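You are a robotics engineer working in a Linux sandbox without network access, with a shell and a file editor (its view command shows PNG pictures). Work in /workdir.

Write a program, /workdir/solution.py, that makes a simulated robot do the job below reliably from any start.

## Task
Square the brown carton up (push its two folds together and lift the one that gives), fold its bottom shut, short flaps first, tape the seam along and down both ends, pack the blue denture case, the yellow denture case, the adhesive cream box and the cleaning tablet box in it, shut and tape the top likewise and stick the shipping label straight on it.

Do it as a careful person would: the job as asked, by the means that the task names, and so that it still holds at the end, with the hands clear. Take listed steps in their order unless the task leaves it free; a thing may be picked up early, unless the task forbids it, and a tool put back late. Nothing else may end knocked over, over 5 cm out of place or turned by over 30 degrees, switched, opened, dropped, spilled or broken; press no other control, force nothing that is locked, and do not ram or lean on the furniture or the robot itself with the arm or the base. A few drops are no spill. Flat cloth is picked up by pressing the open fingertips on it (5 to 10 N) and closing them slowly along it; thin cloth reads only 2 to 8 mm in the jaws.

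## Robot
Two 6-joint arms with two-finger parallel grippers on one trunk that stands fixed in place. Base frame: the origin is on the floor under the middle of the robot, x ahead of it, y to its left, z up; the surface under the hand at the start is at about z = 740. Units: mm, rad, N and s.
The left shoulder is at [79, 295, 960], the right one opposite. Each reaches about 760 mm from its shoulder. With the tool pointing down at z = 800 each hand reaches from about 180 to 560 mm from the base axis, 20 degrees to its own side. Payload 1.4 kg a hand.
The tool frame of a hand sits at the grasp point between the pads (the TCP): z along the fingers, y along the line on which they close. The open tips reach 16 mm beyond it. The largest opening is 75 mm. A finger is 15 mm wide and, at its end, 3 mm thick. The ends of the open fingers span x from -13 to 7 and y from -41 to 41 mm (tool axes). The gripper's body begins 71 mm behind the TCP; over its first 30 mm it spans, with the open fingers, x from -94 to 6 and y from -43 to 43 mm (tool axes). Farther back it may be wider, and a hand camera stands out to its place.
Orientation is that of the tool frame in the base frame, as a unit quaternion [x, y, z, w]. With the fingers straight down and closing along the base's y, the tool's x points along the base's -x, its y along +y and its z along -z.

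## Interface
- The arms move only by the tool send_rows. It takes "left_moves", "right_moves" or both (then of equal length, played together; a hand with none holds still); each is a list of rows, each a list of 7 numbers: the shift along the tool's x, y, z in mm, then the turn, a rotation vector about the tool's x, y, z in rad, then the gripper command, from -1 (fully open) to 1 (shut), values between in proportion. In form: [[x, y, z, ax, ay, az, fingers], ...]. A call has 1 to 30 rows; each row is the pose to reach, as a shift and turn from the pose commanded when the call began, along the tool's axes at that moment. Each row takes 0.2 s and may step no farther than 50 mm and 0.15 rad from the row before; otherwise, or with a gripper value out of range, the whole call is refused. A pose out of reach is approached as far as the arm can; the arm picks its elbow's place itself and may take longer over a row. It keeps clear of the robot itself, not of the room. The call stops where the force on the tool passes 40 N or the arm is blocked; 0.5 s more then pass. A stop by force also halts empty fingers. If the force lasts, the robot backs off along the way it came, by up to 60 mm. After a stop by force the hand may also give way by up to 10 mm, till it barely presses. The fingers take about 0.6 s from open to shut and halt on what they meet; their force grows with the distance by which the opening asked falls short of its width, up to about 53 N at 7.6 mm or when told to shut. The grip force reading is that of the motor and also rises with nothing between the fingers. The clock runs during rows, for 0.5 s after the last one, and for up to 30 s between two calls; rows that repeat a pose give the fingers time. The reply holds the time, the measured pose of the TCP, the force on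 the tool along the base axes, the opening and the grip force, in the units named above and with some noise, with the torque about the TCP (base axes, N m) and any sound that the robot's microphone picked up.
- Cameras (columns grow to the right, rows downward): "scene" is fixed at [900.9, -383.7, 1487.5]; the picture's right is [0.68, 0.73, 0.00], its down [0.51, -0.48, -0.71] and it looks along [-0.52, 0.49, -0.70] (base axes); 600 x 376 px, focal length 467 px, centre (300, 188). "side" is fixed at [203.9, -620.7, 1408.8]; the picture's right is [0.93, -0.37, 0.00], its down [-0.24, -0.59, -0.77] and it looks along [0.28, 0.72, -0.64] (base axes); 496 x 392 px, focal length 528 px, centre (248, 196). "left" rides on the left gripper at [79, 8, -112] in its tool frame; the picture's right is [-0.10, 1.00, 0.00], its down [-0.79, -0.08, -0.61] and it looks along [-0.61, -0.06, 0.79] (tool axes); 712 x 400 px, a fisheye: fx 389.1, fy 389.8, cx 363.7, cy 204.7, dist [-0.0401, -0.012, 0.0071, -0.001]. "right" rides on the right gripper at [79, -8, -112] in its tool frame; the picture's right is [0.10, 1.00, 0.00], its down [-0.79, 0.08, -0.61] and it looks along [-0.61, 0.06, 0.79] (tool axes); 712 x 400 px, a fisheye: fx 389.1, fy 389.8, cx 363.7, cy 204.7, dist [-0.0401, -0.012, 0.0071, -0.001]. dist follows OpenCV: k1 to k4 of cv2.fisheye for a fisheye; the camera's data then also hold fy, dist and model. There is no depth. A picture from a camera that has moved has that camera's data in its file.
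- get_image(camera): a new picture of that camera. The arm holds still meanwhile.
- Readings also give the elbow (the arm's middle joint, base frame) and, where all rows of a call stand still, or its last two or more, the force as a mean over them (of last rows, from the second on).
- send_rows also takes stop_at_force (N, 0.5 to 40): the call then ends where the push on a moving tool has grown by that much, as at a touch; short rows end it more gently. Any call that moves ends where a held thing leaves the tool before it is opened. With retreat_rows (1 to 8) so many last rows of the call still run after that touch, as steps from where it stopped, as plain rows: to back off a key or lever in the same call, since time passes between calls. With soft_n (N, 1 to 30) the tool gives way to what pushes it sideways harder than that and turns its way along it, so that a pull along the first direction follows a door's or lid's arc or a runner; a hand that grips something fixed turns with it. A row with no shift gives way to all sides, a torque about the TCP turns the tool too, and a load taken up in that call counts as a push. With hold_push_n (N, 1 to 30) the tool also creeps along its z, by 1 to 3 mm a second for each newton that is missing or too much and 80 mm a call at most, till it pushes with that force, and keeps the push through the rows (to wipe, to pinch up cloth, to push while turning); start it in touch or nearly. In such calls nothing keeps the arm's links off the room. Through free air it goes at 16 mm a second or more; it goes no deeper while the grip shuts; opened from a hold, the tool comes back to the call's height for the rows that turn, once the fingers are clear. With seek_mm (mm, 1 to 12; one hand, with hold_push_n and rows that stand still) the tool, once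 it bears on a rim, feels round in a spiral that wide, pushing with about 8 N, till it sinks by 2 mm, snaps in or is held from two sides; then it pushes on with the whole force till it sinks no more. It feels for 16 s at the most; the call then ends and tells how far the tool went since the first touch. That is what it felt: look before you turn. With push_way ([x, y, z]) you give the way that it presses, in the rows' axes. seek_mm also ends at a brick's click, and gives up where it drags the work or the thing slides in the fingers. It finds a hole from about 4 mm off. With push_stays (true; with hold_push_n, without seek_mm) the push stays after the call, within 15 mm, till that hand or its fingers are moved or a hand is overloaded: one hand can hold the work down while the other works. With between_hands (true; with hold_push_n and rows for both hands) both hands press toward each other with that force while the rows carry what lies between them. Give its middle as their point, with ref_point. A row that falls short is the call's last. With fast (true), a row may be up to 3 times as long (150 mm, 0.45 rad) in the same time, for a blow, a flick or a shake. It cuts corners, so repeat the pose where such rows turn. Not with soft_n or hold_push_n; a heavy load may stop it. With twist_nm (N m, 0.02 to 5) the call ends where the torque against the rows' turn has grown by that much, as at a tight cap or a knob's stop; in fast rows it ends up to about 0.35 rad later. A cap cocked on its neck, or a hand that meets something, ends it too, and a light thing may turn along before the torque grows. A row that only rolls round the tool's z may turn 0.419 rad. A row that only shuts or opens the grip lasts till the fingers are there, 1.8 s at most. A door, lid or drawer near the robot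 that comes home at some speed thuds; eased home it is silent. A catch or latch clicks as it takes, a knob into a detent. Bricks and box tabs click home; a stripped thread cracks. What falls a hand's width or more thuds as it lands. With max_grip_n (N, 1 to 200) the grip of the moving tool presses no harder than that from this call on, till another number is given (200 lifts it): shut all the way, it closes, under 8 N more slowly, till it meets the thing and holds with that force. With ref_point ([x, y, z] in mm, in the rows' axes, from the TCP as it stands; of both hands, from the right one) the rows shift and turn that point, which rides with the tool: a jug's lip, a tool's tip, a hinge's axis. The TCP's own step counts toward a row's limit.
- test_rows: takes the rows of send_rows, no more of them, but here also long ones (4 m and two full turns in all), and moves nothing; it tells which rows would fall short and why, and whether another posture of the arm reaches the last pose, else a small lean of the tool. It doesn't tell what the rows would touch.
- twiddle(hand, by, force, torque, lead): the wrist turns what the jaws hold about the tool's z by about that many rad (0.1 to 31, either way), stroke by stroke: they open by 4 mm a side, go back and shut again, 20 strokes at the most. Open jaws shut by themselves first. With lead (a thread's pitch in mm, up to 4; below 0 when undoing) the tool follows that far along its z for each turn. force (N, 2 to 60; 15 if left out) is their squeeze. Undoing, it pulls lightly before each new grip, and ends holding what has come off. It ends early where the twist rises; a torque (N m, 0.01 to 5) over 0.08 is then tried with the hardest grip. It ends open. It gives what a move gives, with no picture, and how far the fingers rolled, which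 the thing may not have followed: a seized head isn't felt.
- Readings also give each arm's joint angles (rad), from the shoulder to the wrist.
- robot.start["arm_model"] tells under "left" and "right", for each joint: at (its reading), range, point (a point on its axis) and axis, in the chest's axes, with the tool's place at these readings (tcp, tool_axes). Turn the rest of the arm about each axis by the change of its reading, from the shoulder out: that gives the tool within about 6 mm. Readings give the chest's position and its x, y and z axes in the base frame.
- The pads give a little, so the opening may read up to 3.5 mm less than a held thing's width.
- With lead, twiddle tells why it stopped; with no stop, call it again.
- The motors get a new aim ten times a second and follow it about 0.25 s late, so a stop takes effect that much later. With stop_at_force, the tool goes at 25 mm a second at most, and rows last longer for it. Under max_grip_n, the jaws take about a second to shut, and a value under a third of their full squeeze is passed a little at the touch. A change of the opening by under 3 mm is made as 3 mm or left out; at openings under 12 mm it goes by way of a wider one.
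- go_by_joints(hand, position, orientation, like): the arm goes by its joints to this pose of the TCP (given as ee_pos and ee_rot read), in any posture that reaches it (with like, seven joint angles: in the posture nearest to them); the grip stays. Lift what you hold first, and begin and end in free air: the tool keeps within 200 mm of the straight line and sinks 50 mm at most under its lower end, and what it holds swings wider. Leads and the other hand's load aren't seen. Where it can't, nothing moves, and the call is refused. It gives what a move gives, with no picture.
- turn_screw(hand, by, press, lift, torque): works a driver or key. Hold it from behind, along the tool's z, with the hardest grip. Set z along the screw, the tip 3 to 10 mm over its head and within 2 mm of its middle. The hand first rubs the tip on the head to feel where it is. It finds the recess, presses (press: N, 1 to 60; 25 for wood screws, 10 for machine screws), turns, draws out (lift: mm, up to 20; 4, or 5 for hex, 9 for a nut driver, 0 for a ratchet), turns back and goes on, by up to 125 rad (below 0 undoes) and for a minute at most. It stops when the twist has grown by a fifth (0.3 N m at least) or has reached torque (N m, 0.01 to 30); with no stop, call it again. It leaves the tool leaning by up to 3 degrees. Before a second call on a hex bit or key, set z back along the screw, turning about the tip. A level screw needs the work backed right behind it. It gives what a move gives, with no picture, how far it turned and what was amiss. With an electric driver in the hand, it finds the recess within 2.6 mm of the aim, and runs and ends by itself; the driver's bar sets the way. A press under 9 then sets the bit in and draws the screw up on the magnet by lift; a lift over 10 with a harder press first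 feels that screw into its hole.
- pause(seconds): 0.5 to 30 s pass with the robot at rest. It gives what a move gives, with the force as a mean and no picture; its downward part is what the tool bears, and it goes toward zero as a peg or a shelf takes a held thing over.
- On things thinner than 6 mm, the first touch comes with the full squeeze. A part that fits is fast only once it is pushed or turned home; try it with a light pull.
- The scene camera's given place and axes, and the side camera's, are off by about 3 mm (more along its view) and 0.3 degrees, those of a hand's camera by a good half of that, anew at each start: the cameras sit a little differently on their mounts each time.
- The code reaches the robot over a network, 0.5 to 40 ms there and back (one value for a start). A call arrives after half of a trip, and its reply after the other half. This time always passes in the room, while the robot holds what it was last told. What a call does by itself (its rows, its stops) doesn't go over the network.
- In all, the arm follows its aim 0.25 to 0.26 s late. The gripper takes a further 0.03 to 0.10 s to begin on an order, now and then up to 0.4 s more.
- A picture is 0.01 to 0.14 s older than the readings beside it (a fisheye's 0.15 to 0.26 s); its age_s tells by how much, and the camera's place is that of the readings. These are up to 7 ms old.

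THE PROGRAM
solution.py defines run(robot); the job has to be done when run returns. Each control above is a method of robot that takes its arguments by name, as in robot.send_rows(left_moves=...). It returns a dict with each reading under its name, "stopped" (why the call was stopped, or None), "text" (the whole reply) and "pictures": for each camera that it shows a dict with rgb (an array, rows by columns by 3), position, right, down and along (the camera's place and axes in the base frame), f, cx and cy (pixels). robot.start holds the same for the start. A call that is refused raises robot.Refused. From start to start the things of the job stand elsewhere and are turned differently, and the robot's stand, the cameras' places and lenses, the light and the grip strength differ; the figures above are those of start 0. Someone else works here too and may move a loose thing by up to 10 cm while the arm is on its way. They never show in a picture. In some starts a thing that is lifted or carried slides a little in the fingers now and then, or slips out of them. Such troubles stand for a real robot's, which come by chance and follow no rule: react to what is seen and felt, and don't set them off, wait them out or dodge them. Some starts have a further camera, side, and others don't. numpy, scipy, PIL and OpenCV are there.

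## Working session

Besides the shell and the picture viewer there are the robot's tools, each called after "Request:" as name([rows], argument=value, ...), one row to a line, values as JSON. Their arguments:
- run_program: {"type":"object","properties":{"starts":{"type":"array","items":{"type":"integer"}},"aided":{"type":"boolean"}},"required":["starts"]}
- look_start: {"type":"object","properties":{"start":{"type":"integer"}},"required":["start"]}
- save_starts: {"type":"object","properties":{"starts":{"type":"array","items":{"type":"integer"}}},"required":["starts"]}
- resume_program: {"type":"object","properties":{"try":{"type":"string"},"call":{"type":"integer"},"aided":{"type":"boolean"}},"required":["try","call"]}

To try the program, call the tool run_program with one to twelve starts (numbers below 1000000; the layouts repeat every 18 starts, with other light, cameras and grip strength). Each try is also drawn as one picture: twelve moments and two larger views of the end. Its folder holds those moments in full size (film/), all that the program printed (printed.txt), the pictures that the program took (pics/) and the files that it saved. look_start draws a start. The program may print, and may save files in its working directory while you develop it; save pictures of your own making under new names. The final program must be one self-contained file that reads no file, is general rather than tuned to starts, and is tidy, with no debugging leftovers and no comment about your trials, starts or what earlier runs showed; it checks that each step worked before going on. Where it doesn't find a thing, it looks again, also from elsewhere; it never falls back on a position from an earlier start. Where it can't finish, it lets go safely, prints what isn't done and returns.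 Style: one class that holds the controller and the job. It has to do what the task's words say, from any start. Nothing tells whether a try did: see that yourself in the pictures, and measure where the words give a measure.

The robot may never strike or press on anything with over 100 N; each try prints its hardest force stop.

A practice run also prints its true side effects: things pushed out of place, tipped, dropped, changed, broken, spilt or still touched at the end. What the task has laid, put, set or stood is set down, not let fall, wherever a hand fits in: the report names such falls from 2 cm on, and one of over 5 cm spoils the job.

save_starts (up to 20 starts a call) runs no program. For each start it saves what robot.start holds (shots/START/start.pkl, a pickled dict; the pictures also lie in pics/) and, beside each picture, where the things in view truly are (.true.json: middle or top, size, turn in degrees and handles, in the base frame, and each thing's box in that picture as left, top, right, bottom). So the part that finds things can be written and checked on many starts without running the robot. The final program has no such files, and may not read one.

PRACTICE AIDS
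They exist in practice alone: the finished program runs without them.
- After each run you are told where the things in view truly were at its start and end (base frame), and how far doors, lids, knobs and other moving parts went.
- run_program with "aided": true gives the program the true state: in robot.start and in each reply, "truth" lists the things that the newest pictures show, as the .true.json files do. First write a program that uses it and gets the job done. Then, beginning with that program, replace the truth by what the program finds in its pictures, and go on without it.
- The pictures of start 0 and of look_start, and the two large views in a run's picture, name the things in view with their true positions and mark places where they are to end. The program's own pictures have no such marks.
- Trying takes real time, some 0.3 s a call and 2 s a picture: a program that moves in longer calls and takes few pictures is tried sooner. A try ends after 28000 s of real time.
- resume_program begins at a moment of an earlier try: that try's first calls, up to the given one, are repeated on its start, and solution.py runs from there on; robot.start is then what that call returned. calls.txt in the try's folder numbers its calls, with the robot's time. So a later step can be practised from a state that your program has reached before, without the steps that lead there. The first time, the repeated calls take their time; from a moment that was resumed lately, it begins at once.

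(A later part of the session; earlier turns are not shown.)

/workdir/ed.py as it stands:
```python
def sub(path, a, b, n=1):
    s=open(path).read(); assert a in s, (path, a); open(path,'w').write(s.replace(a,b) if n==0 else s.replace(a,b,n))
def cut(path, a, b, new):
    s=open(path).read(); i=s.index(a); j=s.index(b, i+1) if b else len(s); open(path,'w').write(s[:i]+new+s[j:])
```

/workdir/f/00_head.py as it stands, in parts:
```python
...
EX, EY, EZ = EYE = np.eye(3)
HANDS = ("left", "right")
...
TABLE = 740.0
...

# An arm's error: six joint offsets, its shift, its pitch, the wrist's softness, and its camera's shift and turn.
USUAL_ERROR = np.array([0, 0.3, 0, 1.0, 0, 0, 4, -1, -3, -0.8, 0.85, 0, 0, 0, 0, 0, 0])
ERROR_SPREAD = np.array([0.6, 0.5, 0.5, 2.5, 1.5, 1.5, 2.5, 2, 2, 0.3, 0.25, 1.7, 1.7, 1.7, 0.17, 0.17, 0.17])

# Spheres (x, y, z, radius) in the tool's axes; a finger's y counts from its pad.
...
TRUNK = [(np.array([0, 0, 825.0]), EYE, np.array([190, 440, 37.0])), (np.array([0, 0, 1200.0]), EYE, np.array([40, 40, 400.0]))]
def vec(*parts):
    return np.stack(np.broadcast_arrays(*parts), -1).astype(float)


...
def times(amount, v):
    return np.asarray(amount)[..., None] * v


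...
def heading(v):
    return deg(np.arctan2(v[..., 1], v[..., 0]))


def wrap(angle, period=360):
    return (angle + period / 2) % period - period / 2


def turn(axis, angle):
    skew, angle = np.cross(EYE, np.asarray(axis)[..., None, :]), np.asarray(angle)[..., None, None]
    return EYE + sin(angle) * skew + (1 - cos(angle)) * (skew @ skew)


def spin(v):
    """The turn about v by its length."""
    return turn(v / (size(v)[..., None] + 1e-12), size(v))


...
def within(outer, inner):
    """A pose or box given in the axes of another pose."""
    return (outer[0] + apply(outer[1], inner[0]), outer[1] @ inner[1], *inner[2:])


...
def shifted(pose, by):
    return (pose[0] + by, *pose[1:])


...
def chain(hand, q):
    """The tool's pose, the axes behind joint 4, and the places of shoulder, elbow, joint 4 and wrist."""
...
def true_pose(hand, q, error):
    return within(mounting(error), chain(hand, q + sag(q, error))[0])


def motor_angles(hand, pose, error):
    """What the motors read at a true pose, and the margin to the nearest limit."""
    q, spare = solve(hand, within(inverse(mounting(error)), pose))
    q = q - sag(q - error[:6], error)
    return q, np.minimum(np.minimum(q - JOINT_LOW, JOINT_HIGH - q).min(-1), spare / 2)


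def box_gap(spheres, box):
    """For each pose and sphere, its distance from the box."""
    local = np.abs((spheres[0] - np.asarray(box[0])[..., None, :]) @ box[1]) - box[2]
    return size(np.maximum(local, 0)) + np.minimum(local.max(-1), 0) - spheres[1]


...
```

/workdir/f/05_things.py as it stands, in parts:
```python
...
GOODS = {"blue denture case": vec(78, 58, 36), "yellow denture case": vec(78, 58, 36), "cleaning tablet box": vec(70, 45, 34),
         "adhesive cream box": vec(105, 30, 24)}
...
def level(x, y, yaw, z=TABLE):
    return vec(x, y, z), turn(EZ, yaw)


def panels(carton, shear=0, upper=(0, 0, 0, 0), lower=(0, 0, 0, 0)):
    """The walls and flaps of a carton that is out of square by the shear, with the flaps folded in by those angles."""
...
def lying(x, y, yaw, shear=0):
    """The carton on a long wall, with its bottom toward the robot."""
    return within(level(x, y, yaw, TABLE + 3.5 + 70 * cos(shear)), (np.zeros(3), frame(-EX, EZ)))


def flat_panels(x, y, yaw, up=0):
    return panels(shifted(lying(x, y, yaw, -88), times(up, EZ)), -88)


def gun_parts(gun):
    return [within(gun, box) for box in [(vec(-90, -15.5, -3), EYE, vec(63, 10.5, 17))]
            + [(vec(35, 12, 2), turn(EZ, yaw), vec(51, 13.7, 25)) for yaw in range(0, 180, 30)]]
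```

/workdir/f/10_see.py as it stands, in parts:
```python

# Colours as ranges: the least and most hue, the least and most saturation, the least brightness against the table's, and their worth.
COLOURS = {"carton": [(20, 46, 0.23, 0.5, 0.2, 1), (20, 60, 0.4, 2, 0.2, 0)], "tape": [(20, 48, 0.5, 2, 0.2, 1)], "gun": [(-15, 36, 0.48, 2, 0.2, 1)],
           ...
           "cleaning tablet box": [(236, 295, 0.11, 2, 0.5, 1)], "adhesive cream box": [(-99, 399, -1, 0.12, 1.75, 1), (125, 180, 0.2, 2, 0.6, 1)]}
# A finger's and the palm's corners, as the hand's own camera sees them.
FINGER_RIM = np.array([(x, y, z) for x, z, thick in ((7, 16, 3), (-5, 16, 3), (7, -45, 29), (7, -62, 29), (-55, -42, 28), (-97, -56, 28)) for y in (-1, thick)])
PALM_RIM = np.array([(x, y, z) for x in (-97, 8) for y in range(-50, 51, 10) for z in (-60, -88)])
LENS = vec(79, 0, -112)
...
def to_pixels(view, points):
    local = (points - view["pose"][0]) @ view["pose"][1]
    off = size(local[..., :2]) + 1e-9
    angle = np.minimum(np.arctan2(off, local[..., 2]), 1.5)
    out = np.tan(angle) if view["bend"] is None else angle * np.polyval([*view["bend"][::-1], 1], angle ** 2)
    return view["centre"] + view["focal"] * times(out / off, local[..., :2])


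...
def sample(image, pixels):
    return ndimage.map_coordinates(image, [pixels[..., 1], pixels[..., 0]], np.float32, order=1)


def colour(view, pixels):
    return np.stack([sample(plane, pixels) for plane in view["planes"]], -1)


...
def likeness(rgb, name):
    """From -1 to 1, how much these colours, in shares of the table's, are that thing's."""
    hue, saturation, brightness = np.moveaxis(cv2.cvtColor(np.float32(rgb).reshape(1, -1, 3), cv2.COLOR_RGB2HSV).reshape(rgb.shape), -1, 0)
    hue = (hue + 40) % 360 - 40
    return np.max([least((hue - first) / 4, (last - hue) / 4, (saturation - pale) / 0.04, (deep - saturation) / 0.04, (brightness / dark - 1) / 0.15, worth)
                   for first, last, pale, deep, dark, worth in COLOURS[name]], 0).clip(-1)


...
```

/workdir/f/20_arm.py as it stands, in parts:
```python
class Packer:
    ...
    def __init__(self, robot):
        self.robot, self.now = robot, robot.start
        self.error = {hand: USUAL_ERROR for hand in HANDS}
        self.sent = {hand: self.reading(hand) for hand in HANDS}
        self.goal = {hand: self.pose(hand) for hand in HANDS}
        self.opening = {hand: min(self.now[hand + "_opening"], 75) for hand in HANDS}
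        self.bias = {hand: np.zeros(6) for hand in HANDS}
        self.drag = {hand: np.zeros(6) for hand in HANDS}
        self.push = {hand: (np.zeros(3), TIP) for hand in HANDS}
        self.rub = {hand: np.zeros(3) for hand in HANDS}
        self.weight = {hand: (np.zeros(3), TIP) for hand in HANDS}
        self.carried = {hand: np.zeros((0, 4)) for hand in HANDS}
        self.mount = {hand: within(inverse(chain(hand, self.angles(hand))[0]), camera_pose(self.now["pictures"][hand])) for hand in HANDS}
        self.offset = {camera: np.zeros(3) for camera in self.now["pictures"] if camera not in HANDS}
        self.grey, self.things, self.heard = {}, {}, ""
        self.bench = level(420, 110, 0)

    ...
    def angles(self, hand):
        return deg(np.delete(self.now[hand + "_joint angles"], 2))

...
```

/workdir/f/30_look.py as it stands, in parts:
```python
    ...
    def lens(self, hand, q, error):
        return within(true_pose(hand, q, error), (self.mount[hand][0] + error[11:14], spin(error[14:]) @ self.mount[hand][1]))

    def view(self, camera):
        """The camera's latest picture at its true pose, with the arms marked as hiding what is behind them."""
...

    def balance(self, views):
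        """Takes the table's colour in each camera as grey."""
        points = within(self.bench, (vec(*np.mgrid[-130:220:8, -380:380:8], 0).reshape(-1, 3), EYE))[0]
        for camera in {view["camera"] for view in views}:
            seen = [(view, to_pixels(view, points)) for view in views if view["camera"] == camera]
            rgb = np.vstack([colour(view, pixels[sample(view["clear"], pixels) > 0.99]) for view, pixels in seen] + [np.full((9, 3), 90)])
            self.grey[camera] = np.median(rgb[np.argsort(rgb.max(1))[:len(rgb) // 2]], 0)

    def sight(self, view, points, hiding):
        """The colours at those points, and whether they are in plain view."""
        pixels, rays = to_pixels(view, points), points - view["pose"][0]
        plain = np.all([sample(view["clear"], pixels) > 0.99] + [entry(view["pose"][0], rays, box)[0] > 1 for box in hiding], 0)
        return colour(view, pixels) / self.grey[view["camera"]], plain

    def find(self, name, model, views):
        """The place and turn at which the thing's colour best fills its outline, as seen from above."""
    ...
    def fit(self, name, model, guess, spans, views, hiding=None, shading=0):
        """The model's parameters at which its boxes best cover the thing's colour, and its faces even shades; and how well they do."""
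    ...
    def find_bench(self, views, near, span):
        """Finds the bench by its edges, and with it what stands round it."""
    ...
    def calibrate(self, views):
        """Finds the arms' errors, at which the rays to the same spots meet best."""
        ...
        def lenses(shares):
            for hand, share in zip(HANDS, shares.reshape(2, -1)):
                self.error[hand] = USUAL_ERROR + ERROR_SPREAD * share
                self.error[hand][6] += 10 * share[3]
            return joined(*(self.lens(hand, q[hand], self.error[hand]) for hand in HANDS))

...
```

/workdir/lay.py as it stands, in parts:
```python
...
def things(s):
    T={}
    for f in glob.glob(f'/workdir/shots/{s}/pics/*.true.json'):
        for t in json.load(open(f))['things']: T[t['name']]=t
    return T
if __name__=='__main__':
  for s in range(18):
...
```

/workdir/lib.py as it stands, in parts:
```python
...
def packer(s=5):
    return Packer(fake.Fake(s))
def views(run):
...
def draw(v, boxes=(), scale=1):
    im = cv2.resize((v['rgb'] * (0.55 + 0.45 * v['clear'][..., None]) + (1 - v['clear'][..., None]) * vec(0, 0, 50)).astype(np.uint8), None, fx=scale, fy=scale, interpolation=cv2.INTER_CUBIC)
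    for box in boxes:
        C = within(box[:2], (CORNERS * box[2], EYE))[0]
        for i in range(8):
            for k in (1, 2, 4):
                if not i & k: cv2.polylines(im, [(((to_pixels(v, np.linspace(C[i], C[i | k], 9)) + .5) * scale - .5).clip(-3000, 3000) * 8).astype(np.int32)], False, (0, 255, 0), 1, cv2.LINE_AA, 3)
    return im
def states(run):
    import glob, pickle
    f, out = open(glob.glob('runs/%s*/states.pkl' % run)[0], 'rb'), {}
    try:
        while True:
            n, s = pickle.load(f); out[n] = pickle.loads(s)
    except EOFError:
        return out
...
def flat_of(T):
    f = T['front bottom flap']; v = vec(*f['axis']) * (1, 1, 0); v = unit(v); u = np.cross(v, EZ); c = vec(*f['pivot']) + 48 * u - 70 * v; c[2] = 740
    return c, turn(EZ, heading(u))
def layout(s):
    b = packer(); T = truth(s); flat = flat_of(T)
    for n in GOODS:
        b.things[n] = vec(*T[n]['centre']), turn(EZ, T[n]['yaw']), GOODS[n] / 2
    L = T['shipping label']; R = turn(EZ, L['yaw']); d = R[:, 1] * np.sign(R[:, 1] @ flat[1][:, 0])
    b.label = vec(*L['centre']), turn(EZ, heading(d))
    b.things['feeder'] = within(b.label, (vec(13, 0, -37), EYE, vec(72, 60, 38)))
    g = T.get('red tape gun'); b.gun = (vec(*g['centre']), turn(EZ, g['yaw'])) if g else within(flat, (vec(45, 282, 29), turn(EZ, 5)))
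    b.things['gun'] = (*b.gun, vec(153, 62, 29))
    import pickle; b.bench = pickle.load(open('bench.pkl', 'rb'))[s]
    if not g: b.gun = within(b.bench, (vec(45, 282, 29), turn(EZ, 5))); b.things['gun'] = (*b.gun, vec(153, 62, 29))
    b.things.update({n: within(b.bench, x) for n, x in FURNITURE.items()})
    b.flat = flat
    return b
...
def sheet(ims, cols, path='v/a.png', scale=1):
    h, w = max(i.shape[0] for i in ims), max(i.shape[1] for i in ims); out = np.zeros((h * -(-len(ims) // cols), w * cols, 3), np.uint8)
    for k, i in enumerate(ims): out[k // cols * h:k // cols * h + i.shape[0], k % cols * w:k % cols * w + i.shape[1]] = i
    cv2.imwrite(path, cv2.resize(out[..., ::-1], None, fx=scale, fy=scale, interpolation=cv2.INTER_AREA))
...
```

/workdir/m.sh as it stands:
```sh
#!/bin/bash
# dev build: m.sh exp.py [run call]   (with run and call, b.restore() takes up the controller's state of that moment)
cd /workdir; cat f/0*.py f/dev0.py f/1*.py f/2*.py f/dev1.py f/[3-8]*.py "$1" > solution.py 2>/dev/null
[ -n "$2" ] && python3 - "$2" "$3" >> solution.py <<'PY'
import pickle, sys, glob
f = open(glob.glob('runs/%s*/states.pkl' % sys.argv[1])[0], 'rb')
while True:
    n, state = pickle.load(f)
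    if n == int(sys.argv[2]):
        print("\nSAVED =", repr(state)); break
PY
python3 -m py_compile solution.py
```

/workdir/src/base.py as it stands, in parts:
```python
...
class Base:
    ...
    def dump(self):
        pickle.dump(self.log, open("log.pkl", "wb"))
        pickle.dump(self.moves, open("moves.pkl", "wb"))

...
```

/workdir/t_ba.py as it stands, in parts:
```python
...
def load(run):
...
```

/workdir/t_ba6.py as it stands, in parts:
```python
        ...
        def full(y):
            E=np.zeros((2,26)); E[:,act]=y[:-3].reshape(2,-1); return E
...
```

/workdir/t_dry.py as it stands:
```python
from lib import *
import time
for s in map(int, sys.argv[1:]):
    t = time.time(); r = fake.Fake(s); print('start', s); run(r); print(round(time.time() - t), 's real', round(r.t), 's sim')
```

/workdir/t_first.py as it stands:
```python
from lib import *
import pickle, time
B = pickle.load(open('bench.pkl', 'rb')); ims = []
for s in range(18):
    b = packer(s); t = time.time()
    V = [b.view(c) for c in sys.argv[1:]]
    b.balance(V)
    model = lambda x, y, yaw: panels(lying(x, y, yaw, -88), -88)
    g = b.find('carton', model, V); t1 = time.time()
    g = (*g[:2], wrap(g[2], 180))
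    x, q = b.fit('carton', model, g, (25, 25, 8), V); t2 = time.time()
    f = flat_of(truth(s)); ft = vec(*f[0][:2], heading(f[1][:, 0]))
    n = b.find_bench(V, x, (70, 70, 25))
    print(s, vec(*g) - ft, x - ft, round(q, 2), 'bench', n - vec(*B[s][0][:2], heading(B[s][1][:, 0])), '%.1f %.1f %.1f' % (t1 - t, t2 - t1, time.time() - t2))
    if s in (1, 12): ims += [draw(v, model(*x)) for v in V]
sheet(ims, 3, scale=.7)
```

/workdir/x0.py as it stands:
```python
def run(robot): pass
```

```bash
cd /workdir && python3 - <<'E'
from ed import *
cut('f/00_head.py','TRUNK = ','def vec','''TRUNK = [(np.array(box[:3]), EYE, np.array(box[3:])) for box in (
    (0, 0, 825, 190, 440, 37), (0, 0, 1200, 40, 40, 400), (60, 300, 940, 52, 52, 85), (60, -300, 940, 52, 52, 85))]


''')
E
./m.sh x0.py; cat > t_cal.py <<'E'
from lib import *
import time, pickle
np.set_printoptions(precision=1, suppress=True, linewidth=220)
OUT = {}
for s in map(int, sys.argv[1:]):
    A = views('083_start%d' % s); b = packer(s % 18); vars(b).update(states('083_start%d' % s)[50]); del b.things['clutter']
    V = A[3:31]; T = {}
    for v in A: T.update(v['T'])
    t = time.time(); b.calibrate(V); b.balance(V)
    f = flat_of(T); ft = vec(*f[0][:2], heading(f[1][:, 0]), 0)
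    x, q = b.fit('carton', flat_panels, ft + (6, -5, 2, 0), (20, 20, 6, 15), V)
    print(s, 'flat', x - ft, round(q, 2), '%.1f s' % (time.time() - t)); print('   ', b.error['left']); print('   ', b.error['right'])
    OUT[s] = dict(error=b.error, poses=[v['pose'] for v in V], flat=x, grey=b.grey)
pickle.dump(OUT, open('cal.pkl', 'wb'))
E
python3 t_cal.py 18 19 21 22 25 27 30 31 33
```

```text
pairs 12260 5611 0.42
18 flat [0.7 4.4 0.1 0. ] 0.9 5.1 s
    [ 0.2  0.3  0.1  1.7  2.1 -1.9  5.7 -1.  -1.3 -0.8  1.  -0.2  2.  -0.2 -0.1 -0.  -0. ]
    [-0.3  0.5 -0.3  2.6 -1.7  1.  11.2 -1.  -4.7 -0.8  0.8  0.3 -0.1  0.6  0.1 -0.3  0. ]
pairs 20976 12915 0.35
19 flat [-4.2 -3.1  0.1 -2.8] 0.88 5.5 s
    [ 0.1  0.5  0.7  2.1 -0.1  1.6  9.5 -1.6 -3.3 -1.   1.  -1.7  2.1 -0.1 -0.1  0.1 -0.1]
    [ 0.6  0.6  0.1  3.1  1.7 -6.4 11.4 -0.4 -2.7 -0.6  1.1 -1.   1.3  0.6 -0.3 -0.  -0.1]
pairs 30214 13036 0.36
21 flat [-0.9  0.  -0.1 -0.7] 0.91 5.7 s
    [ 0.2  0.4 -0.2  0.9  0.7  1.5  3.6 -0.5 -3.2 -0.7  0.7  3.   0.5 -0.8  0.1 -0.4 -0. ]
    [ 0.2  0.6 -0.2  3.   1.   1.  12.1 -1.5 -2.8 -0.9  0.9 -0.1 -0.4  2.  -0.1 -0.2  0. ]
pairs 15546 8396 0.36
22 flat [-0.9  1.   0.  -6.8] 0.89 5.1 s
    [ 0.5  1.   0.2  0.1  2.4 -0.7  0.5 -3.8 -2.8 -1.   0.7 -1.2  0.9 -1.7 -0.1 -0.1 -0. ]
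    [ 0.7  0.6 -0.  -0.9  1.9 -1.4 -3.9  1.8 -3.2 -0.6  0.7 -0.1  1.3  1.8 -0.1 -0.2 -0. ]
pairs 18766 9618 0.31
25 flat [-1.2 -4.4 -0.6 -5.6] 0.88 5.4 s
    [-0.1  0.3  0.1 -0.9 -1.1 -1.3 -3.1 -3.1 -1.6 -0.4  0.9  0.2  2.  -0.3 -0.1  0.  -0. ]
    [ 0.   0.7  0.2  2.7  2.  -2.9 10.5  1.1 -4.4 -1.2  0.8  2.1 -0.2 -2.4 -0.1 -0.2 -0. ]
pairs 18072 9461 0.30
27 flat [-3.1  0.6  0.1 -9.4] 0.66 5.5 s
    [ 0.   0.7  0.   1.8  0.1 -0.7  7.1 -0.9 -5.1 -0.5  1.1  0.3  3.5 -1.6 -0.1 -0.3 -0.1]
    [  0.    1.2   0.2  -3.4   0.   -1.6 -13.6  -1.1  -0.9  -1.1   0.9   1.4  -0.8  -1.6  -0.1  -0.   -0. ]
pairs 19906 10846 0.30
30 flat [ -9.5  11.3  -2.4 -13.1] 0.3 5.8 s
    [ 0.2  1.   0.1 -0.   1.6 -4.4 -1.1 -1.5 -2.5 -1.1  1.  -0.8  0.1 -2.7  0.1 -0.1  0.1]
    [-0.5  0.8 -0.1  1.8 -2.7 -0.7  8.1 -0.5 -3.5 -0.5  0.9  1.1  0.8  0.5  0.1 -0.1 -0. ]
pairs 13376 5746 0.54
31 flat [-1.2 -3.5 -1.  -0.4] 0.87 4.9 s
    [-0.3  0.4 -0.2 -0.2 -2.6 -1.8 -0.4  1.  -3.9 -1.   0.7  0.6  1.1 -2.4 -0.1  0.   0. ]
    [-0.2  0.2  0.5  1.2  1.1  5.   4.5 -3.  -2.1 -0.6  0.8  0.9  1.2 -4.4 -0.2 -0.2  0. ]
pairs 14720 6018 0.46
33 flat [ 0.1  2.5  0.4 -1.2] 0.89 5.3 s
    [ 0.3  0.4 -0.1  6.1  1.3  0.2 24.3  0.6 -4.3 -0.5  1.1 -3.4 -0.4  0.2  0.1 -0.1  0. ]
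    [  0.1   0.9  -0.6  -3.5  -0.9   0.2 -13.7  -2.6  -1.7  -1.1   0.6   0.6   0.2  -2.    0.   -0.1  -0. ]
```

```bash
cd /workdir && cat > t_cal2.py <<'E'
from lib import *
import time, pickle
np.set_printoptions(precision=1, suppress=True, linewidth=220)
S.ERROR_SPREAD[6:9] = 15; S.ERROR_SPREAD[4:6] = 2.5; S.ERROR_SPREAD[9] = 1;  S.ERROR_SPREAD[:3] = 1
for s in map(int, sys.argv[1:]):
    A = views('083_start%d' % s); b = packer(s % 18); vars(b).update(states('083_start%d' % s)[50]); del b.things['clutter']
    V = A[3:31]; T = {}
    for v in A: T.update(v['T'])
    t = time.time(); b.calibrate(V); b.balance(V)
    f = flat_of(T); ft = vec(*f[0][:2], heading(f[1][:, 0]), 0, 0, 0)
    def model(x, y, yaw, up, rx, ry):
        p = shifted(lying(x, y, yaw, -88), times(up, EZ)); return panels((p[0], spin(vec(rx, ry, 0)) @ p[1]), -88)
    x, q = b.fit('carton', model, ft, (20, 20, 6, 15, 3, 3), V)
    x, q = b.fit('carton', model, x, (10, 10, 3, 10, 2, 2), V)
    print(s, 'flat', x - ft, round(q, 2), '%.1f s' % (time.time() - t))
    for k, h in enumerate(HANDS):
        e = b.error[h].copy(); e[6:9] -= (x - ft)[[0, 1, 3]]; q0 = A[k]['angles']
        xh, qh = b.fit('carton', model, x, (10, 10, 3, 10, 2, 2), V[14 * k:14 * k + 14])
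        print('   ', e[:14], 'tcp err at start', true_pose(h, q0, e)[0] - chain(h, q0)[0][0], 'own', xh - x)
E
python3 t_cal2.py 18 19 21 22 25 27 30 31 33
```

```text
pairs 12260 5624 0.41
18 flat [ 0.4  6.3  0.2 -0.3  0.1 -0.2] 0.92 7.9 s
    [ 0.   0.3  0.1  1.6  2.1 -1.9  4.1 -7.3 -0.6 -0.8  1.  -0.3  1.9 -0. ] tcp err at start [-1.1  2.6  1. ] own [-0.2 -1.4 -0.1 -0.3  0.4  0. ]
    [-0.1  0.5 -0.3  2.6 -1.7  1.  11.9 -7.2 -5.  -0.8  0.8  0.3 -0.1  0.5] tcp err at start [ 5.1  2.3 -2.3] own [ 0.3  1.  -0.4 -0.2 -0.3  0.2]
pairs 20976 12925 0.35
19 flat [-3.  -5.1 -0.2 -3.1  0.2  0. ] 0.9 8.9 s
    [ 0.4  0.5  0.7  2.1 -0.1  1.7 13.9  3.5 -0.4 -1.   1.  -1.8  2.1 -0.1] tcp err at start [ 1.   3.6 -0. ] own [ 0.1 -0.6  0.2 -0.4  0.3  0.2]
    [ 0.3  0.6  0.1  3.1  1.7 -6.4 12.8  4.7  0.6 -0.6  1.1 -1.   1.4  0.6] tcp err at start [-0.6  2.7  2.1] own [-0.   1.  -0.2  0.  -0.1  0.2]
pairs 30214 13037 0.36
21 flat [-0.6  0.6 -0.  -0.8 -0.1 -0.1] 0.92 8.4 s
    [ 0.3  0.4 -0.2  0.9  0.7  1.5  4.6 -1.  -2.3 -0.7  0.7  3.   0.5 -0.9] tcp err at start [ 0.8 -1.4 -0.4] own [ 0.3 -1.7  0.7  0.   0.6 -0.2]
    [ 0.2  0.6 -0.2  3.1  1.   1.  12.6 -2.1 -2.  -0.9  0.9 -0.1 -0.4  2. ] tcp err at start [0.5 0.9 1.5] own [-0.3  0.8  0.  -0.9  0.   0.3]
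pairs 15546 8401 0.36
22 flat [-0.8  0.3 -0.2 -7.   0.   0.2] 0.9 7.6 s
    [ 0.6  1.1  0.3  0.   2.4 -0.7  1.4 -4.5  4.5 -1.   0.7 -1.3  0.9 -1.7] tcp err at start [2.  0.1 0.3] own [-0.5 -0.9  0.2 -0.4  0.4 -0.2]
    [ 0.6  0.6 -0.  -0.9  1.9 -1.4 -3.4  1.7  3.6 -0.6  0.7 -0.   1.3  1.7] tcp err at start [0.5 0.2 0.6] own [ 0.8  0.5  0.1 -0.6  0.  -0.1]
pairs 18766 9611 0.31
25 flat [-0.9 -5.1 -0.5 -5.5  0.   0.1] 0.89 8.8 s
    [-0.   0.3  0.2 -1.  -1.1 -1.4 -1.3  1.8  4.4 -0.4  0.9  0.3  2.  -0.3] tcp err at start [-0.7 -1.1  2.6] own [ 0.3 -1.7  0.3 -0.3  0.6  0.2]
    [-0.1  0.7  0.2  2.8  2.  -3.  10.4  6.4  0.7 -1.2  0.8  2.  -0.2 -2.5] tcp err at start [ 2.8 -8.2  1.7] own [-0.3  0.5  0.   0.  -0.2 -0.1]
pairs 18072 9456 0.30
27 flat [-3.   0.1 -0.1 -9.4 -0.7  1.3] 0.68 9.1 s
    [-0.   0.7 -0.   1.9  0.1 -0.7  9.8 -1.   3.3 -0.5  1.1  0.3  3.4 -1.6] tcp err at start [2.  2.6 2.7] own [-0.8 -1.2  0.1  1.2  1.1 -0.9]
    [  0.1   1.3   0.3  -3.5   0.   -1.6 -10.3  -1.1   9.4  -1.1   1.    1.3  -0.8  -1.5] tcp err at start [0.3 4.9 2.9] own [  8.1  29.3  -3.2 -20.   -5.9   5.9]
pairs 19906 10843 0.30
30 flat [-27.3  43.8  -4.1 -11.3 -14.6  -7.2] 0.25 9.2 s
    [ -0.1   1.1   0.1  -0.    1.6  -4.5  24.7 -45.4   8.8  -1.1   1.1  -0.8   0.   -2.7] tcp err at start [ 22.5 -37.2   7.6] own [  9.2 -19.3   0.6  12.9   5.8   3.4]
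    [ -0.2   0.8  -0.1   1.8  -2.7  -0.7  36.8 -44.1   7.9  -0.5   0.9   1.1   0.8   0.5] tcp err at start [ 30.3 -36.8   7.2] own [-29.3  29.1  -2.3  28.1  -3.6  -5.3]
pairs 13376 5808 0.55
31 flat [-0.7 -3.7 -0.7 -0.9  0.2 -0.3] 0.89 8.3 s
    [-0.2  0.5 -0.3 -0.1 -2.6 -1.9  0.4  4.8 -3.3 -1.   0.7  0.5  1.1 -2.5] tcp err at start [ 0.7 -0.8 -0.5] own [ 0.  -1.1 -0.   0.   0.2  0. ]
    [-0.2  0.1  0.6  1.1  1.1  5.1  4.9  0.5 -0.9 -0.6  0.8  0.9  1.1 -4.3] tcp err at start [-3.7  3.7 -1.1] own [-0.3  0.5 -0.3  0.  -0.2 -0.1]
pairs 14720 6020 0.47
33 flat [ 0.1  3.2  0.6 -0.9 -0.   0.5] 0.89 8.6 s
    [ 0.2  0.1 -0.2  6.2  1.3  0.2 23.8 -2.2 -4.3 -0.5  1.  -3.2 -0.4 -0.1] tcp err at start [0.1 8.9 1.9] own [ 0.8 -0.6  0.3  0.3  0.2  0.2]
    [  0.3   1.   -0.6  -3.5  -0.9   0.2 -13.   -6.1   0.1  -1.1   0.7   0.6   0.3  -1.7] tcp err at start [ 4.  -9.4 -0.7] own [-0.5  0.6 -0.3 -0.8 -0.1 -0.8]
```

```bash
cd /workdir && python3 - <<'E'
from ed import *
sub('f/00_head.py','''# An arm's error: six joint offsets, its shift, its pitch, the wrist's softness, and its camera's shift and turn.
USUAL_ERROR = np.array([0, 0.3, 0, 1.0, 0, 0, 4, -1, -3, -0.8, 0.85, 0, 0, 0, 0, 0, 0])
ERROR_SPREAD = np.array([0.6, 0.5, 0.5, 2.5, 1.5, 1.5, 2.5, 2, 2, 0.3, 0.25, 1.7, 1.7, 1.7, 0.17, 0.17, 0.17])
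''','''# An arm's error: six joint offsets, its shift, its pitch, the wrist's softness, and its camera's shift and turn.
USUAL_ERROR = np.array([0, 0.6, 0, 1.0, 0, 0, 1, 0, 1, -0.8, 0.9, 0, 0, 0, 0, 0, 0])
ERROR_SPREAD = np.array([0.4, 0.4, 0.4, 2.5, 2, 2.5, 2, 4, 1.5, 0.3, 0.2, 1.7, 1.7, 1.7, 0.17, 0.17, 0.17])
''')
sub('f/00_head.py','def motor_angles','''def arm_error(hand, home, shares=0):
    """The error that is off the usual one by those shares of its spread. Its shift counts at the tool, in the home posture."""
    error = USUAL_ERROR + ERROR_SPREAD * shares
    error[6:9] += error[6:9] + chain(hand, home)[0][0] - true_pose(hand, home, error)[0]
    return error


def motor_angles''')
sub('f/20_arm.py','''        self.error = {hand: USUAL_ERROR for hand in HANDS}
''','''        self.home = {hand: self.angles(hand) for hand in HANDS}
        self.error = {hand: arm_error(hand, self.home[hand]) for hand in HANDS}
''')
sub('f/20_arm.py','chain(hand, self.angles(hand))[0]), camera_pose','chain(hand, self.home[hand])[0]), camera_pose')
sub('f/30_look.py','''                self.error[hand] = USUAL_ERROR + ERROR_SPREAD * share
                self.error[hand][6] += 10 * share[3]
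''','''                self.error[hand] = arm_error(hand, self.home[hand], share)
''')
E
./m.sh x0.py; sed -i 's/V = A\[3:31\]; T = {}/V = A[3:31]; T = {}; b.home = dict(left=A[0]["angles"], right=A[1]["angles"])/' t_cal.py; python3 t_cal.py 18 19 21 22 25 27 30 31 33 | grep flat
cat > t_x.py <<'E'
from lib import *
import pickle
C = pickle.load(open('cal.pkl', 'rb')); ims = []
for s in (27, 30, 31):
    A = views('083_start%d' % s); V = A[3:31]; print(C[s]['grey'])
    for k in 5, 20:
        v = V[k]; v['pose'] = C[s]['poses'][k]
        ims.append(draw(v, flat_panels(*C[s]['flat'])))
    L = likeness(np.dstack(v['planes']) / C[s]['grey'][v['camera']], 'carton'); ims.append(np.dstack([(L * 127 + 128).astype(np.uint8)] * 3))
sheet(ims, 3, scale=.7)
E
python3 t_x.py
```

```text
18 flat [ 0.1 -3.1  0.   1.4] 0.89 5.5 s
19 flat [-0.2 -2.5 -0.2  0. ] 0.88 6.6 s
21 flat [ 0.1 -0.6  0.   0.7] 0.9 6.7 s
22 flat [-0.2 -0.3  0.   0.7] 0.89 5.5 s
25 flat [-0.3  4.1 -0.7 -0.7] 0.89 5.9 s
27 flat [ 0.  -3.1  0.  -1.9] 0.82 6.1 s
30 flat [ -6.6  10.2  -1.  -13.5] 0.26 6.3 s
31 flat [ 1.3 -1.2 -0.7  1.9] 0.86 5.2 s
33 flat [-0.2  0.6  0.3  0.4] 0.89 5.8 s
{'right': array([72.6, 71.2, 73.8]), 'scene': array([72.9, 68.3, 65.4]), 'left': array([73.2, 69. , 65.8])}
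{'left': array([69.2, 64.7, 58.6]), 'scene': array([70.7, 61.1, 54. ]), 'right': array([81.2, 70.1, 62.9])}
{'right': array([80.9, 73.7, 66.4]), 'left': array([80. , 74.5, 66.1]), 'scene': array([81.8, 72.6, 63.2])}
```

View /workdir/v/a.png

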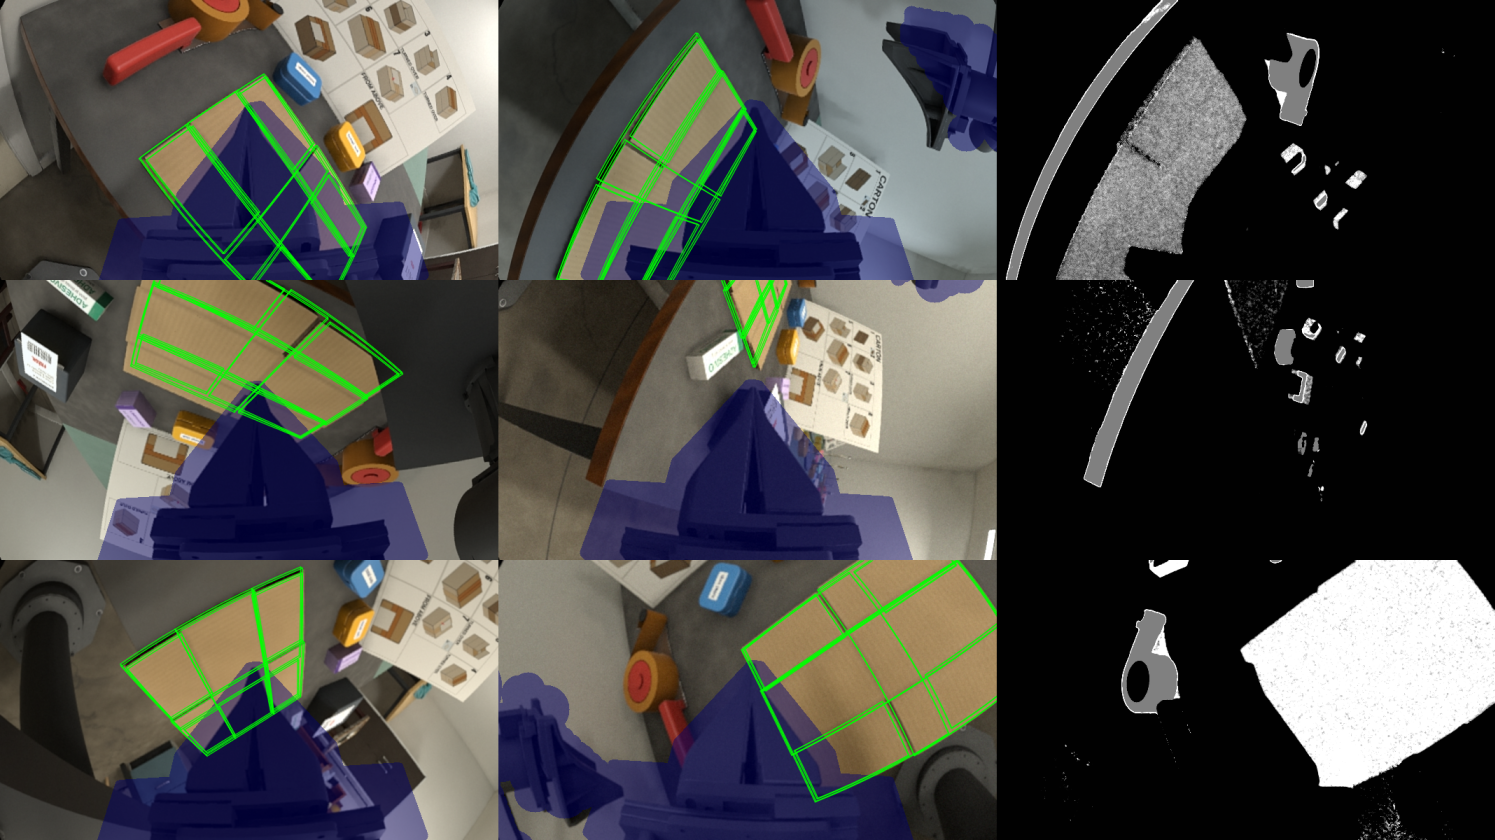

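```bash
cd /workdir && cat > t_x.py <<'E'
from lib import *
import pickle
np.set_printoptions(precision=2)
C = pickle.load(open('cal.pkl', 'rb')); ims = []; B = pickle.load(open('bench.pkl', 'rb'))
for s in (27, 30):
    A = views('083_start%d' % s); V = A[3:31]; T = {}
    for v in A: T.update(v['T'])
    f = flat_of(T)
    for k in range(12, 24):
        v = V[k]; v['pose'] = C[s]['poses'][k]
        def col(P):
            px = to_pixels(v, P.reshape(-1, 3)); px = px[sample(v['clear'], px) > .99]
            return np.median(colour(v, px), 0) if len(px) > 20 else np.full(3, np.nan)
        card = col(within(f, (vec(*np.mgrid[-100:100:8, -140:140:8], 10), EYE))[0])
        P = within(B[s % 18], (vec(*np.mgrid[-150:220:8, -400:380:8], 0), EYE))[0].reshape(-1, 3); P = P[box_gap((P, 0), (*f, vec(130, 180, 20))) > 0]
        tab = col(P); palm = v['rgb'][335:365, 250:450].reshape(-1, 3).mean(0); mean = v['rgb'].reshape(-1, 3).mean(0)
        r = lambda c: '%3.0f %.2f %.2f' % (c[1], c[0] / c[1], c[2] / c[1])
        print(s, k, 'card', r(card), '| table', r(tab), '| palm', r(palm), '| mean', r(mean), '| card/table', card / tab)
    M = np.median([v['rgb'] for v in V[:14]], 0).astype(np.uint8); sd = np.std([v['rgb'].mean(-1) for v in V[:14]], 0)
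    v = dict(V[0], rgb=np.dstack([(sd * 4).clip(0, 255).astype(np.uint8)] * 3)); ims.append(draw(v))
ims += [draw(A[-4]), draw(A[-3])]
sheet(ims, 2)
E
python3 t_x.py
```

```text
27 12 card 145 1.21 0.73 | table  71 1.09 0.94 | palm  18 1.04 0.90 | mean 101 1.06 0.90 | card/table [2.27 2.05 1.6 ]
27 13 card 135 1.21 0.72 | table  63 1.03 0.95 | palm  40 1.01 0.97 | mean 127 1.09 0.86 | card/table [2.53 2.13 1.61]
27 14 card 131 1.10 0.78 | table  61 1.09 0.98 | palm  29 0.92 1.01 | mean 105 0.98 0.96 | card/table [2.16 2.13 1.7 ]
27 15 card 157 1.10 0.79 | table  82 0.97 1.01 | palm  50 0.90 1.06 | mean 121 0.95 0.98 | card/table [2.16 1.91 1.5 ]
27 16 card 151 1.10 0.79 | table  74 1.10 1.06 | palm  20 0.89 1.03 | mean 102 0.96 0.97 | card/table [2.05 2.05 1.53]
27 17 card 166 1.09 0.79 | table 102 0.92 1.03 | palm  39 0.91 1.02 | mean 117 0.96 0.96 | card/table [1.94 1.63 1.26]
27 18 card 156 1.10 0.79 | table  85 1.08 1.00 | palm  23 0.95 0.94 | mean 107 1.01 0.93 | card/table [1.87 1.84 1.44]
27 19 card 127 1.10 0.77 | table  66 1.02 0.95 | palm  36 0.90 1.06 | mean 123 1.01 0.91 | card/table [2.08 1.92 1.55]
27 20 card 135 1.10 0.78 | table  62 1.08 0.88 | palm  26 0.96 0.93 | mean  89 1.00 0.94 | card/table [2.22 2.17 1.92]
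27 21 card 165 1.09 0.79 | table  93 0.93 1.05 | palm  44 0.92 1.03 | mean 119 0.96 0.97 | card/table [2.09 1.78 1.34]
27 22 card 157 1.10 0.79 | table  79 1.01 1.03 | palm  32 0.93 1.00 | mean 117 0.97 0.97 | card/table [2.16 1.98 1.51]
27 23 card 177 1.09 0.79 | table  98 0.96 1.07 | palm  62 0.92 1.05 | mean 123 0.96 0.97 | card/table [2.05 1.81 1.34]
30 12 card 113 1.21 0.68 | table  64 1.20 0.83 | palm  47 1.00 0.94 | mean  83 1.09 0.84 | card/table [1.78 1.77 1.45]
30 13 card 124 1.20 0.69 | table  72 1.02 0.89 | palm  12 1.06 0.83 | mean  87 1.08 0.83 | card/table [2.03 1.72 1.33]
30 14 card 148 1.22 0.68 | table  76 1.10 0.87 | palm  25 1.07 0.84 | mean  99 1.10 0.83 | card/table [2.16 1.95 1.53]
30 15 card 145 1.22 0.69 | table  71 1.19 0.87 | palm  31 1.04 0.87 | mean  98 1.09 0.84 | card/table [2.08 2.04 1.61]
30 16 card 155 1.21 0.70 | table  75 1.23 0.86 | palm  22 1.07 0.83 | mean  92 1.10 0.83 | card/table [2.03 2.07 1.67]
30 17 card 144 1.22 0.68 | table  68 1.19 0.87 | palm  18 1.09 0.78 | mean  98 1.12 0.81 | card/table [2.16 2.11 1.66]
30 18 card 153 1.22 0.68 | table  90 1.08 0.87 | palm  30 1.07 0.85 | mean 125 1.09 0.83 | card/table [1.92 1.69 1.33]
30 19 card 163 1.21 0.69 | table  98 1.08 0.88 | palm  57 1.03 0.91 | mean 105 1.07 0.86 | card/table [1.86 1.66 1.31]
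30 20 card 166 1.21 0.70 | table  91 1.11 0.90 | palm  36 1.04 0.88 | mean 107 1.07 0.86 | card/table [1.98 1.82 1.42]
30 21 card 150 1.21 0.69 | table  56 1.37 0.82 | palm  27 1.06 0.85 | mean  98 1.07 0.86 | card/table [2.37 2.67 2.25]
30 22 card 148 1.21 0.69 | table  93 1.08 0.87 | palm  44 1.05 0.89 | mean 114 1.07 0.86 | card/table [1.8  1.6  1.26]
30 23 card 149 1.21 0.69 | table  81 1.07 0.88 | palm  52 1.06 0.88 | mean 110 1.11 0.82 | card/table [2.08 1.84 1.44]
```

View /workdir/v/a.png

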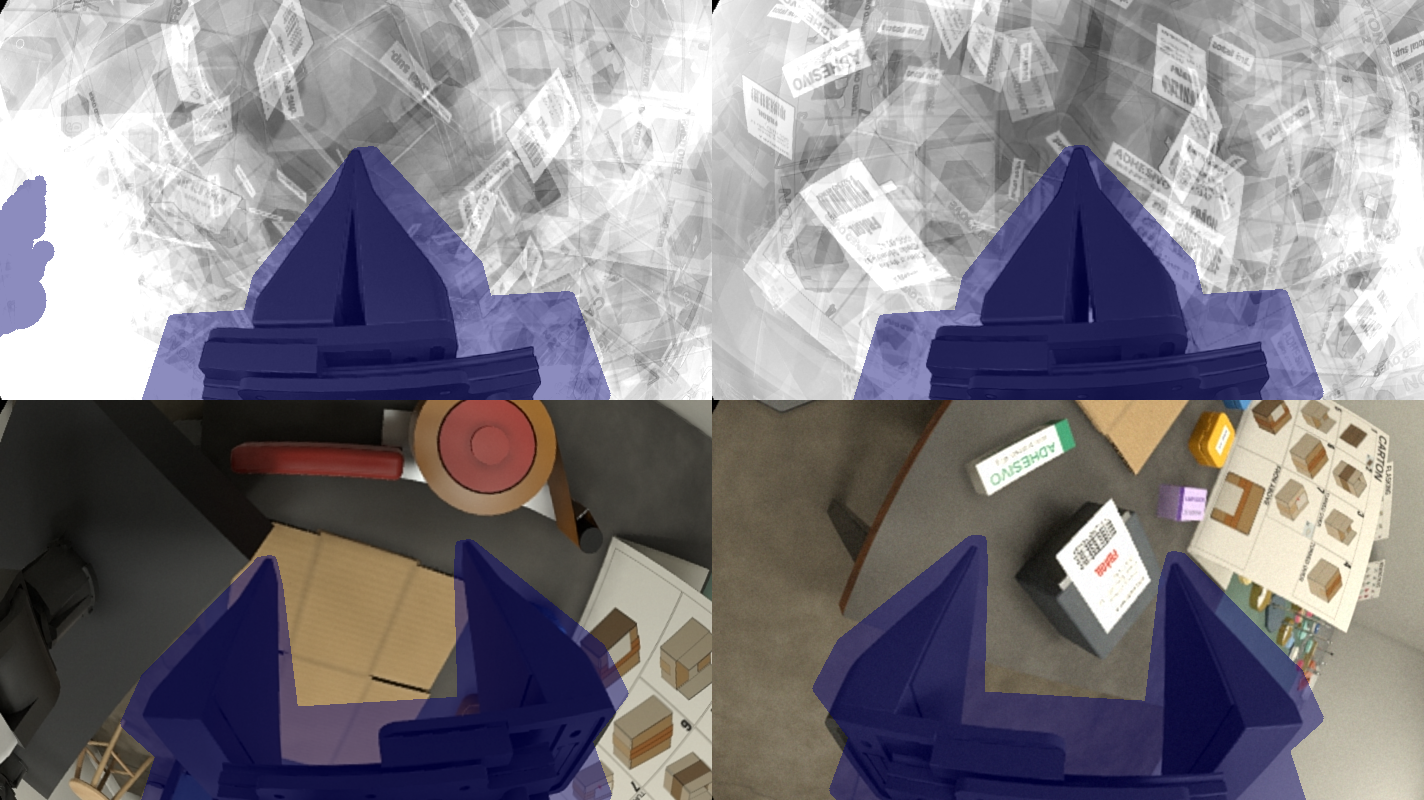

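```bash
cd /workdir && python3 - <<'E'
from ed import *
cut('f/30_look.py','    def balance','    def sight','''    def balance(self, views):
        """Finds each camera's grey from how it shows the flat carton."""
        points = within(self.bench, (vec(*np.mgrid[-170:130:8, -220:220:8], 10).reshape(-1, 3), EYE))[0]
        for camera in {view["camera"] for view in views}:
            rgb = np.vstack([colour(view, to_pixels(view, points)) for view in views if view["camera"] == camera] + [np.tile(70 * CARD, (9, 1))])
            red, green, blue = rgb.T
            self.grey[camera] = np.median(rgb[(red > blue + 30) & (red > 1.25 * blue) & (red < 2.1 * blue) & (red < 1.35 * green)], 0) / CARD

''')
sub('f/10_see.py','''the least brightness against the table's, and their worth.''','''the least brightness, and their worth.''')
sub('f/10_see.py','''# A finger's and''','''CARD = vec(2.36, 2, 1.5)
# A finger's and''')
sub('f/10_see.py','''in shares of the table's,''','''in shares of grey,''')
sub('f/10_see.py','''for x in (-97, 8) for y in range(-50, 51, 10) for z in (-60, -88)''','''for x in (-97, 6) for y in range(-45, 46, 10) for z in (-64, -88)''')
sub('f/10_see.py','''(7, -45, 29), (7, -62, 29), (-55, -42, 28), (-97, -56, 28)''','''(7, -45, 26), (7, -62, 26), (-55, -42, 26), (-97, -56, 26)''')
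E
./m.sh x0.py; python3 t_cal.py 18 19 21 22 25 27 30 31 33 | grep flat
cat > t_loc.py <<'E'
from lib import *
import pickle, time
C = pickle.load(open('cal.pkl', 'rb')); B = pickle.load(open('bench.pkl', 'rb'))
def loaded(s):
    A = views('083_start%d' % s); b = packer(s % 18); vars(b).update(states('083_start%d' % s)[50]); del b.things['clutter']
    T = {}
    for v in A: T.update(v['T'])
    b.error, b.grey = C[s]['error'], C[s]['grey']
    for v in A:
        if v['camera'] in HANDS: v['pose'] = b.lens(v['camera'], v['angles'], b.error[v['camera']])
    b.balance(A)
    return b, A, T
if __name__ == '__main__':
  for s in C:
    b, A, T = loaded(s); V = A[3:33]; t = time.time()
    n = b.find_bench(V[::2], C[s]['flat'][:3] + (24, 14, -5), (35, 40, 20)); out = [s, 'bench', n - vec(*B[s % 18][0][:2], heading(B[s % 18][1][:, 0]))]
    models = {'label': lambda x, y, yaw: [(*level(x, y, yaw, 815.3), vec(57, 38, 0.3))], 'gun': lambda x, y, yaw: gun_parts(level(x, y, yaw, 769))}
    for name in GOODS: models[name] = lambda x, y, yaw, half=GOODS[name] / 2: [(*level(x, y, yaw, TABLE + half[2]), half)]
    for name, model in models.items():
        g = b.find(name, model, V); x, q = b.fit(name, model, g, (15, 15, 20), V)
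        tr = T[{'label': 'shipping label', 'gun': 'red tape gun'}.get(name, name)]
        if name == 'label': b.things['feeder'] = (*level(*x, 778), vec(60, 40, 40))
        out += [name[:4], vec(*(x[:2] - tr['centre'][:2]), wrap(x[2] - tr['yaw'], 360 if name == 'gun' else 90)), round(q, 2)]
    print(*out, round(time.time() - t))
E
python3 t_loc.py
```

```text
18 flat [-0.9 -3.7 -0.2  5.1] 0.8 5.5 s
19 flat [-0.2 -3.1 -0.2  1.4] 0.81 5.9 s
21 flat [ 0.1 -1.2  0.1  2.3] 0.78 6.6 s
22 flat [-0.8 -0.9 -0.1  2.5] 0.81 5.4 s
25 flat [-0.2  3.1 -0.5  0.7] 0.77 6.0 s
27 flat [-1.2 -4.6 -0.1  0.9] 0.88 5.9 s
30 flat [-3.4 -1.6 -0.5  3. ] 0.78 6.3 s
31 flat [ 1.3 -1.5 -0.7  3.8] 0.78 5.2 s
33 flat [0.4 0.  0.4 2.8] 0.75 5.7 s
18 bench [  1.  -15.6   0.4] labe [ 3.8 -6.5 -1.5] 0.73 gun [ 2.8 -3.8 -1.4] 0.59 blue [ 4.7 -1.4 -3.3] 0.72 yell [ 5.2 -2.4 -0.7] 0.67 clea [ 0.5 -5.6  0.1] 0.81 adhe [ 3.6 -6.4 -0.5] 0.57 7
19 bench [ 6.2 -3.5 -1.6] labe [-0.7 -3.8  0.2] 0.74 gun [ 4.1 -8.3 -1.8] 0.65 blue [ 2.  -1.8 -5.4] 0.73 yell [ 1.6 -4.5 -0.3] 0.72 clea [-0.7 -5.5 -0.2] 0.89 adhe [459.  586.5  -5.8] 0.28 6
21 bench [ 3.7 -3.2 -0.6] labe [ 0.7 -1.   0. ] 0.78 gun [ 3.5 -4.6 -1.2] 0.68 blue [ 0.1 -1.9 -8.7] 0.74 yell [ 2.5 -0.1 -1.6] 0.69 clea [ 4.5 -0.9 10.9] 0.61 adhe [ 0.6 -1.4 -0.8] 0.58 7
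22 bench [ 4.6 -1.6 -0.9] labe [ 0.  -1.2 -0.1] 0.79 gun [ 1.8 -3.6 -1.4] 0.65 blue [ 0.8 -0.5 -2.7] 0.75 yell [ 0.5 -1.3 -2.4] 0.68 clea [-0.3 -1.5  0.5] 0.88 adhe [ 0.1 -0.6 -0.1] 0.6 7
25 bench [ 6.5  8.  -1.6] labe [-1.9  2.8 -0.1] 0.82 gun [ 4.3  0.2 -1.8] 0.67 blue [0.8 2.5 4.4] 0.73 yell [0.6 1.7 2.8] 0.61 clea [-1.6  3.  -0.4] 0.8 adhe [-1.1  1.4 -0.9] 0.64 6
27 bench [ 6.1 -0.6 -0.6] labe [ 0.6 -5.1  0.2] 0.83 gun [ 2.6 -8.3 -1. ] 0.63 blue [-0.9 -5.4  0.4] 0.73 yell [-1.6 -4.7 -4.1] 0.66 clea [-1.1 -5.6 -0.7] 0.78 adhe [ 1.6 -9.   0.4] 0.46 7
30 bench [ 4.2 -4.9  0.3] labe [-1.1 -0.4  0.6] 0.82 gun [-18.2  32.  -65. ] 0.59 blue [-2.1 -0.  11.4] 0.69 yell [-1.9  0.2  3.8] 0.71 clea [-2.  -1.1 -0. ] 0.89 adhe [247.6 298.9  31. ] 0.57 7
31 bench [ 1.3 -4.1  0.3] labe [ 4.1 -4.2 -0.2] 0.65 gun [ 7.5 -3.3 -0.8] 0.66 blue [5.2 0.1 0.8] 0.73 yell [ 5.8 -2.3 -2.1] 0.68 clea [ 5.1 -2.5 -0.1] 0.77 adhe [12.2 -6.   8.5] 0.4 6
33 bench [-6.3  2.9  0.8] labe [ 1.4 -0.5  0.4] 0.77 gun [ 1.3 -0.8 -0.2] 0.6 blue [ 1.1  1.1 -4.4] 0.7 yell [ 2.7  1.7 -0.9] 0.68 clea [ 1.9 -1.   0.4] 0.72 adhe [283.3  39.4 -16.7] 0.22 6
```

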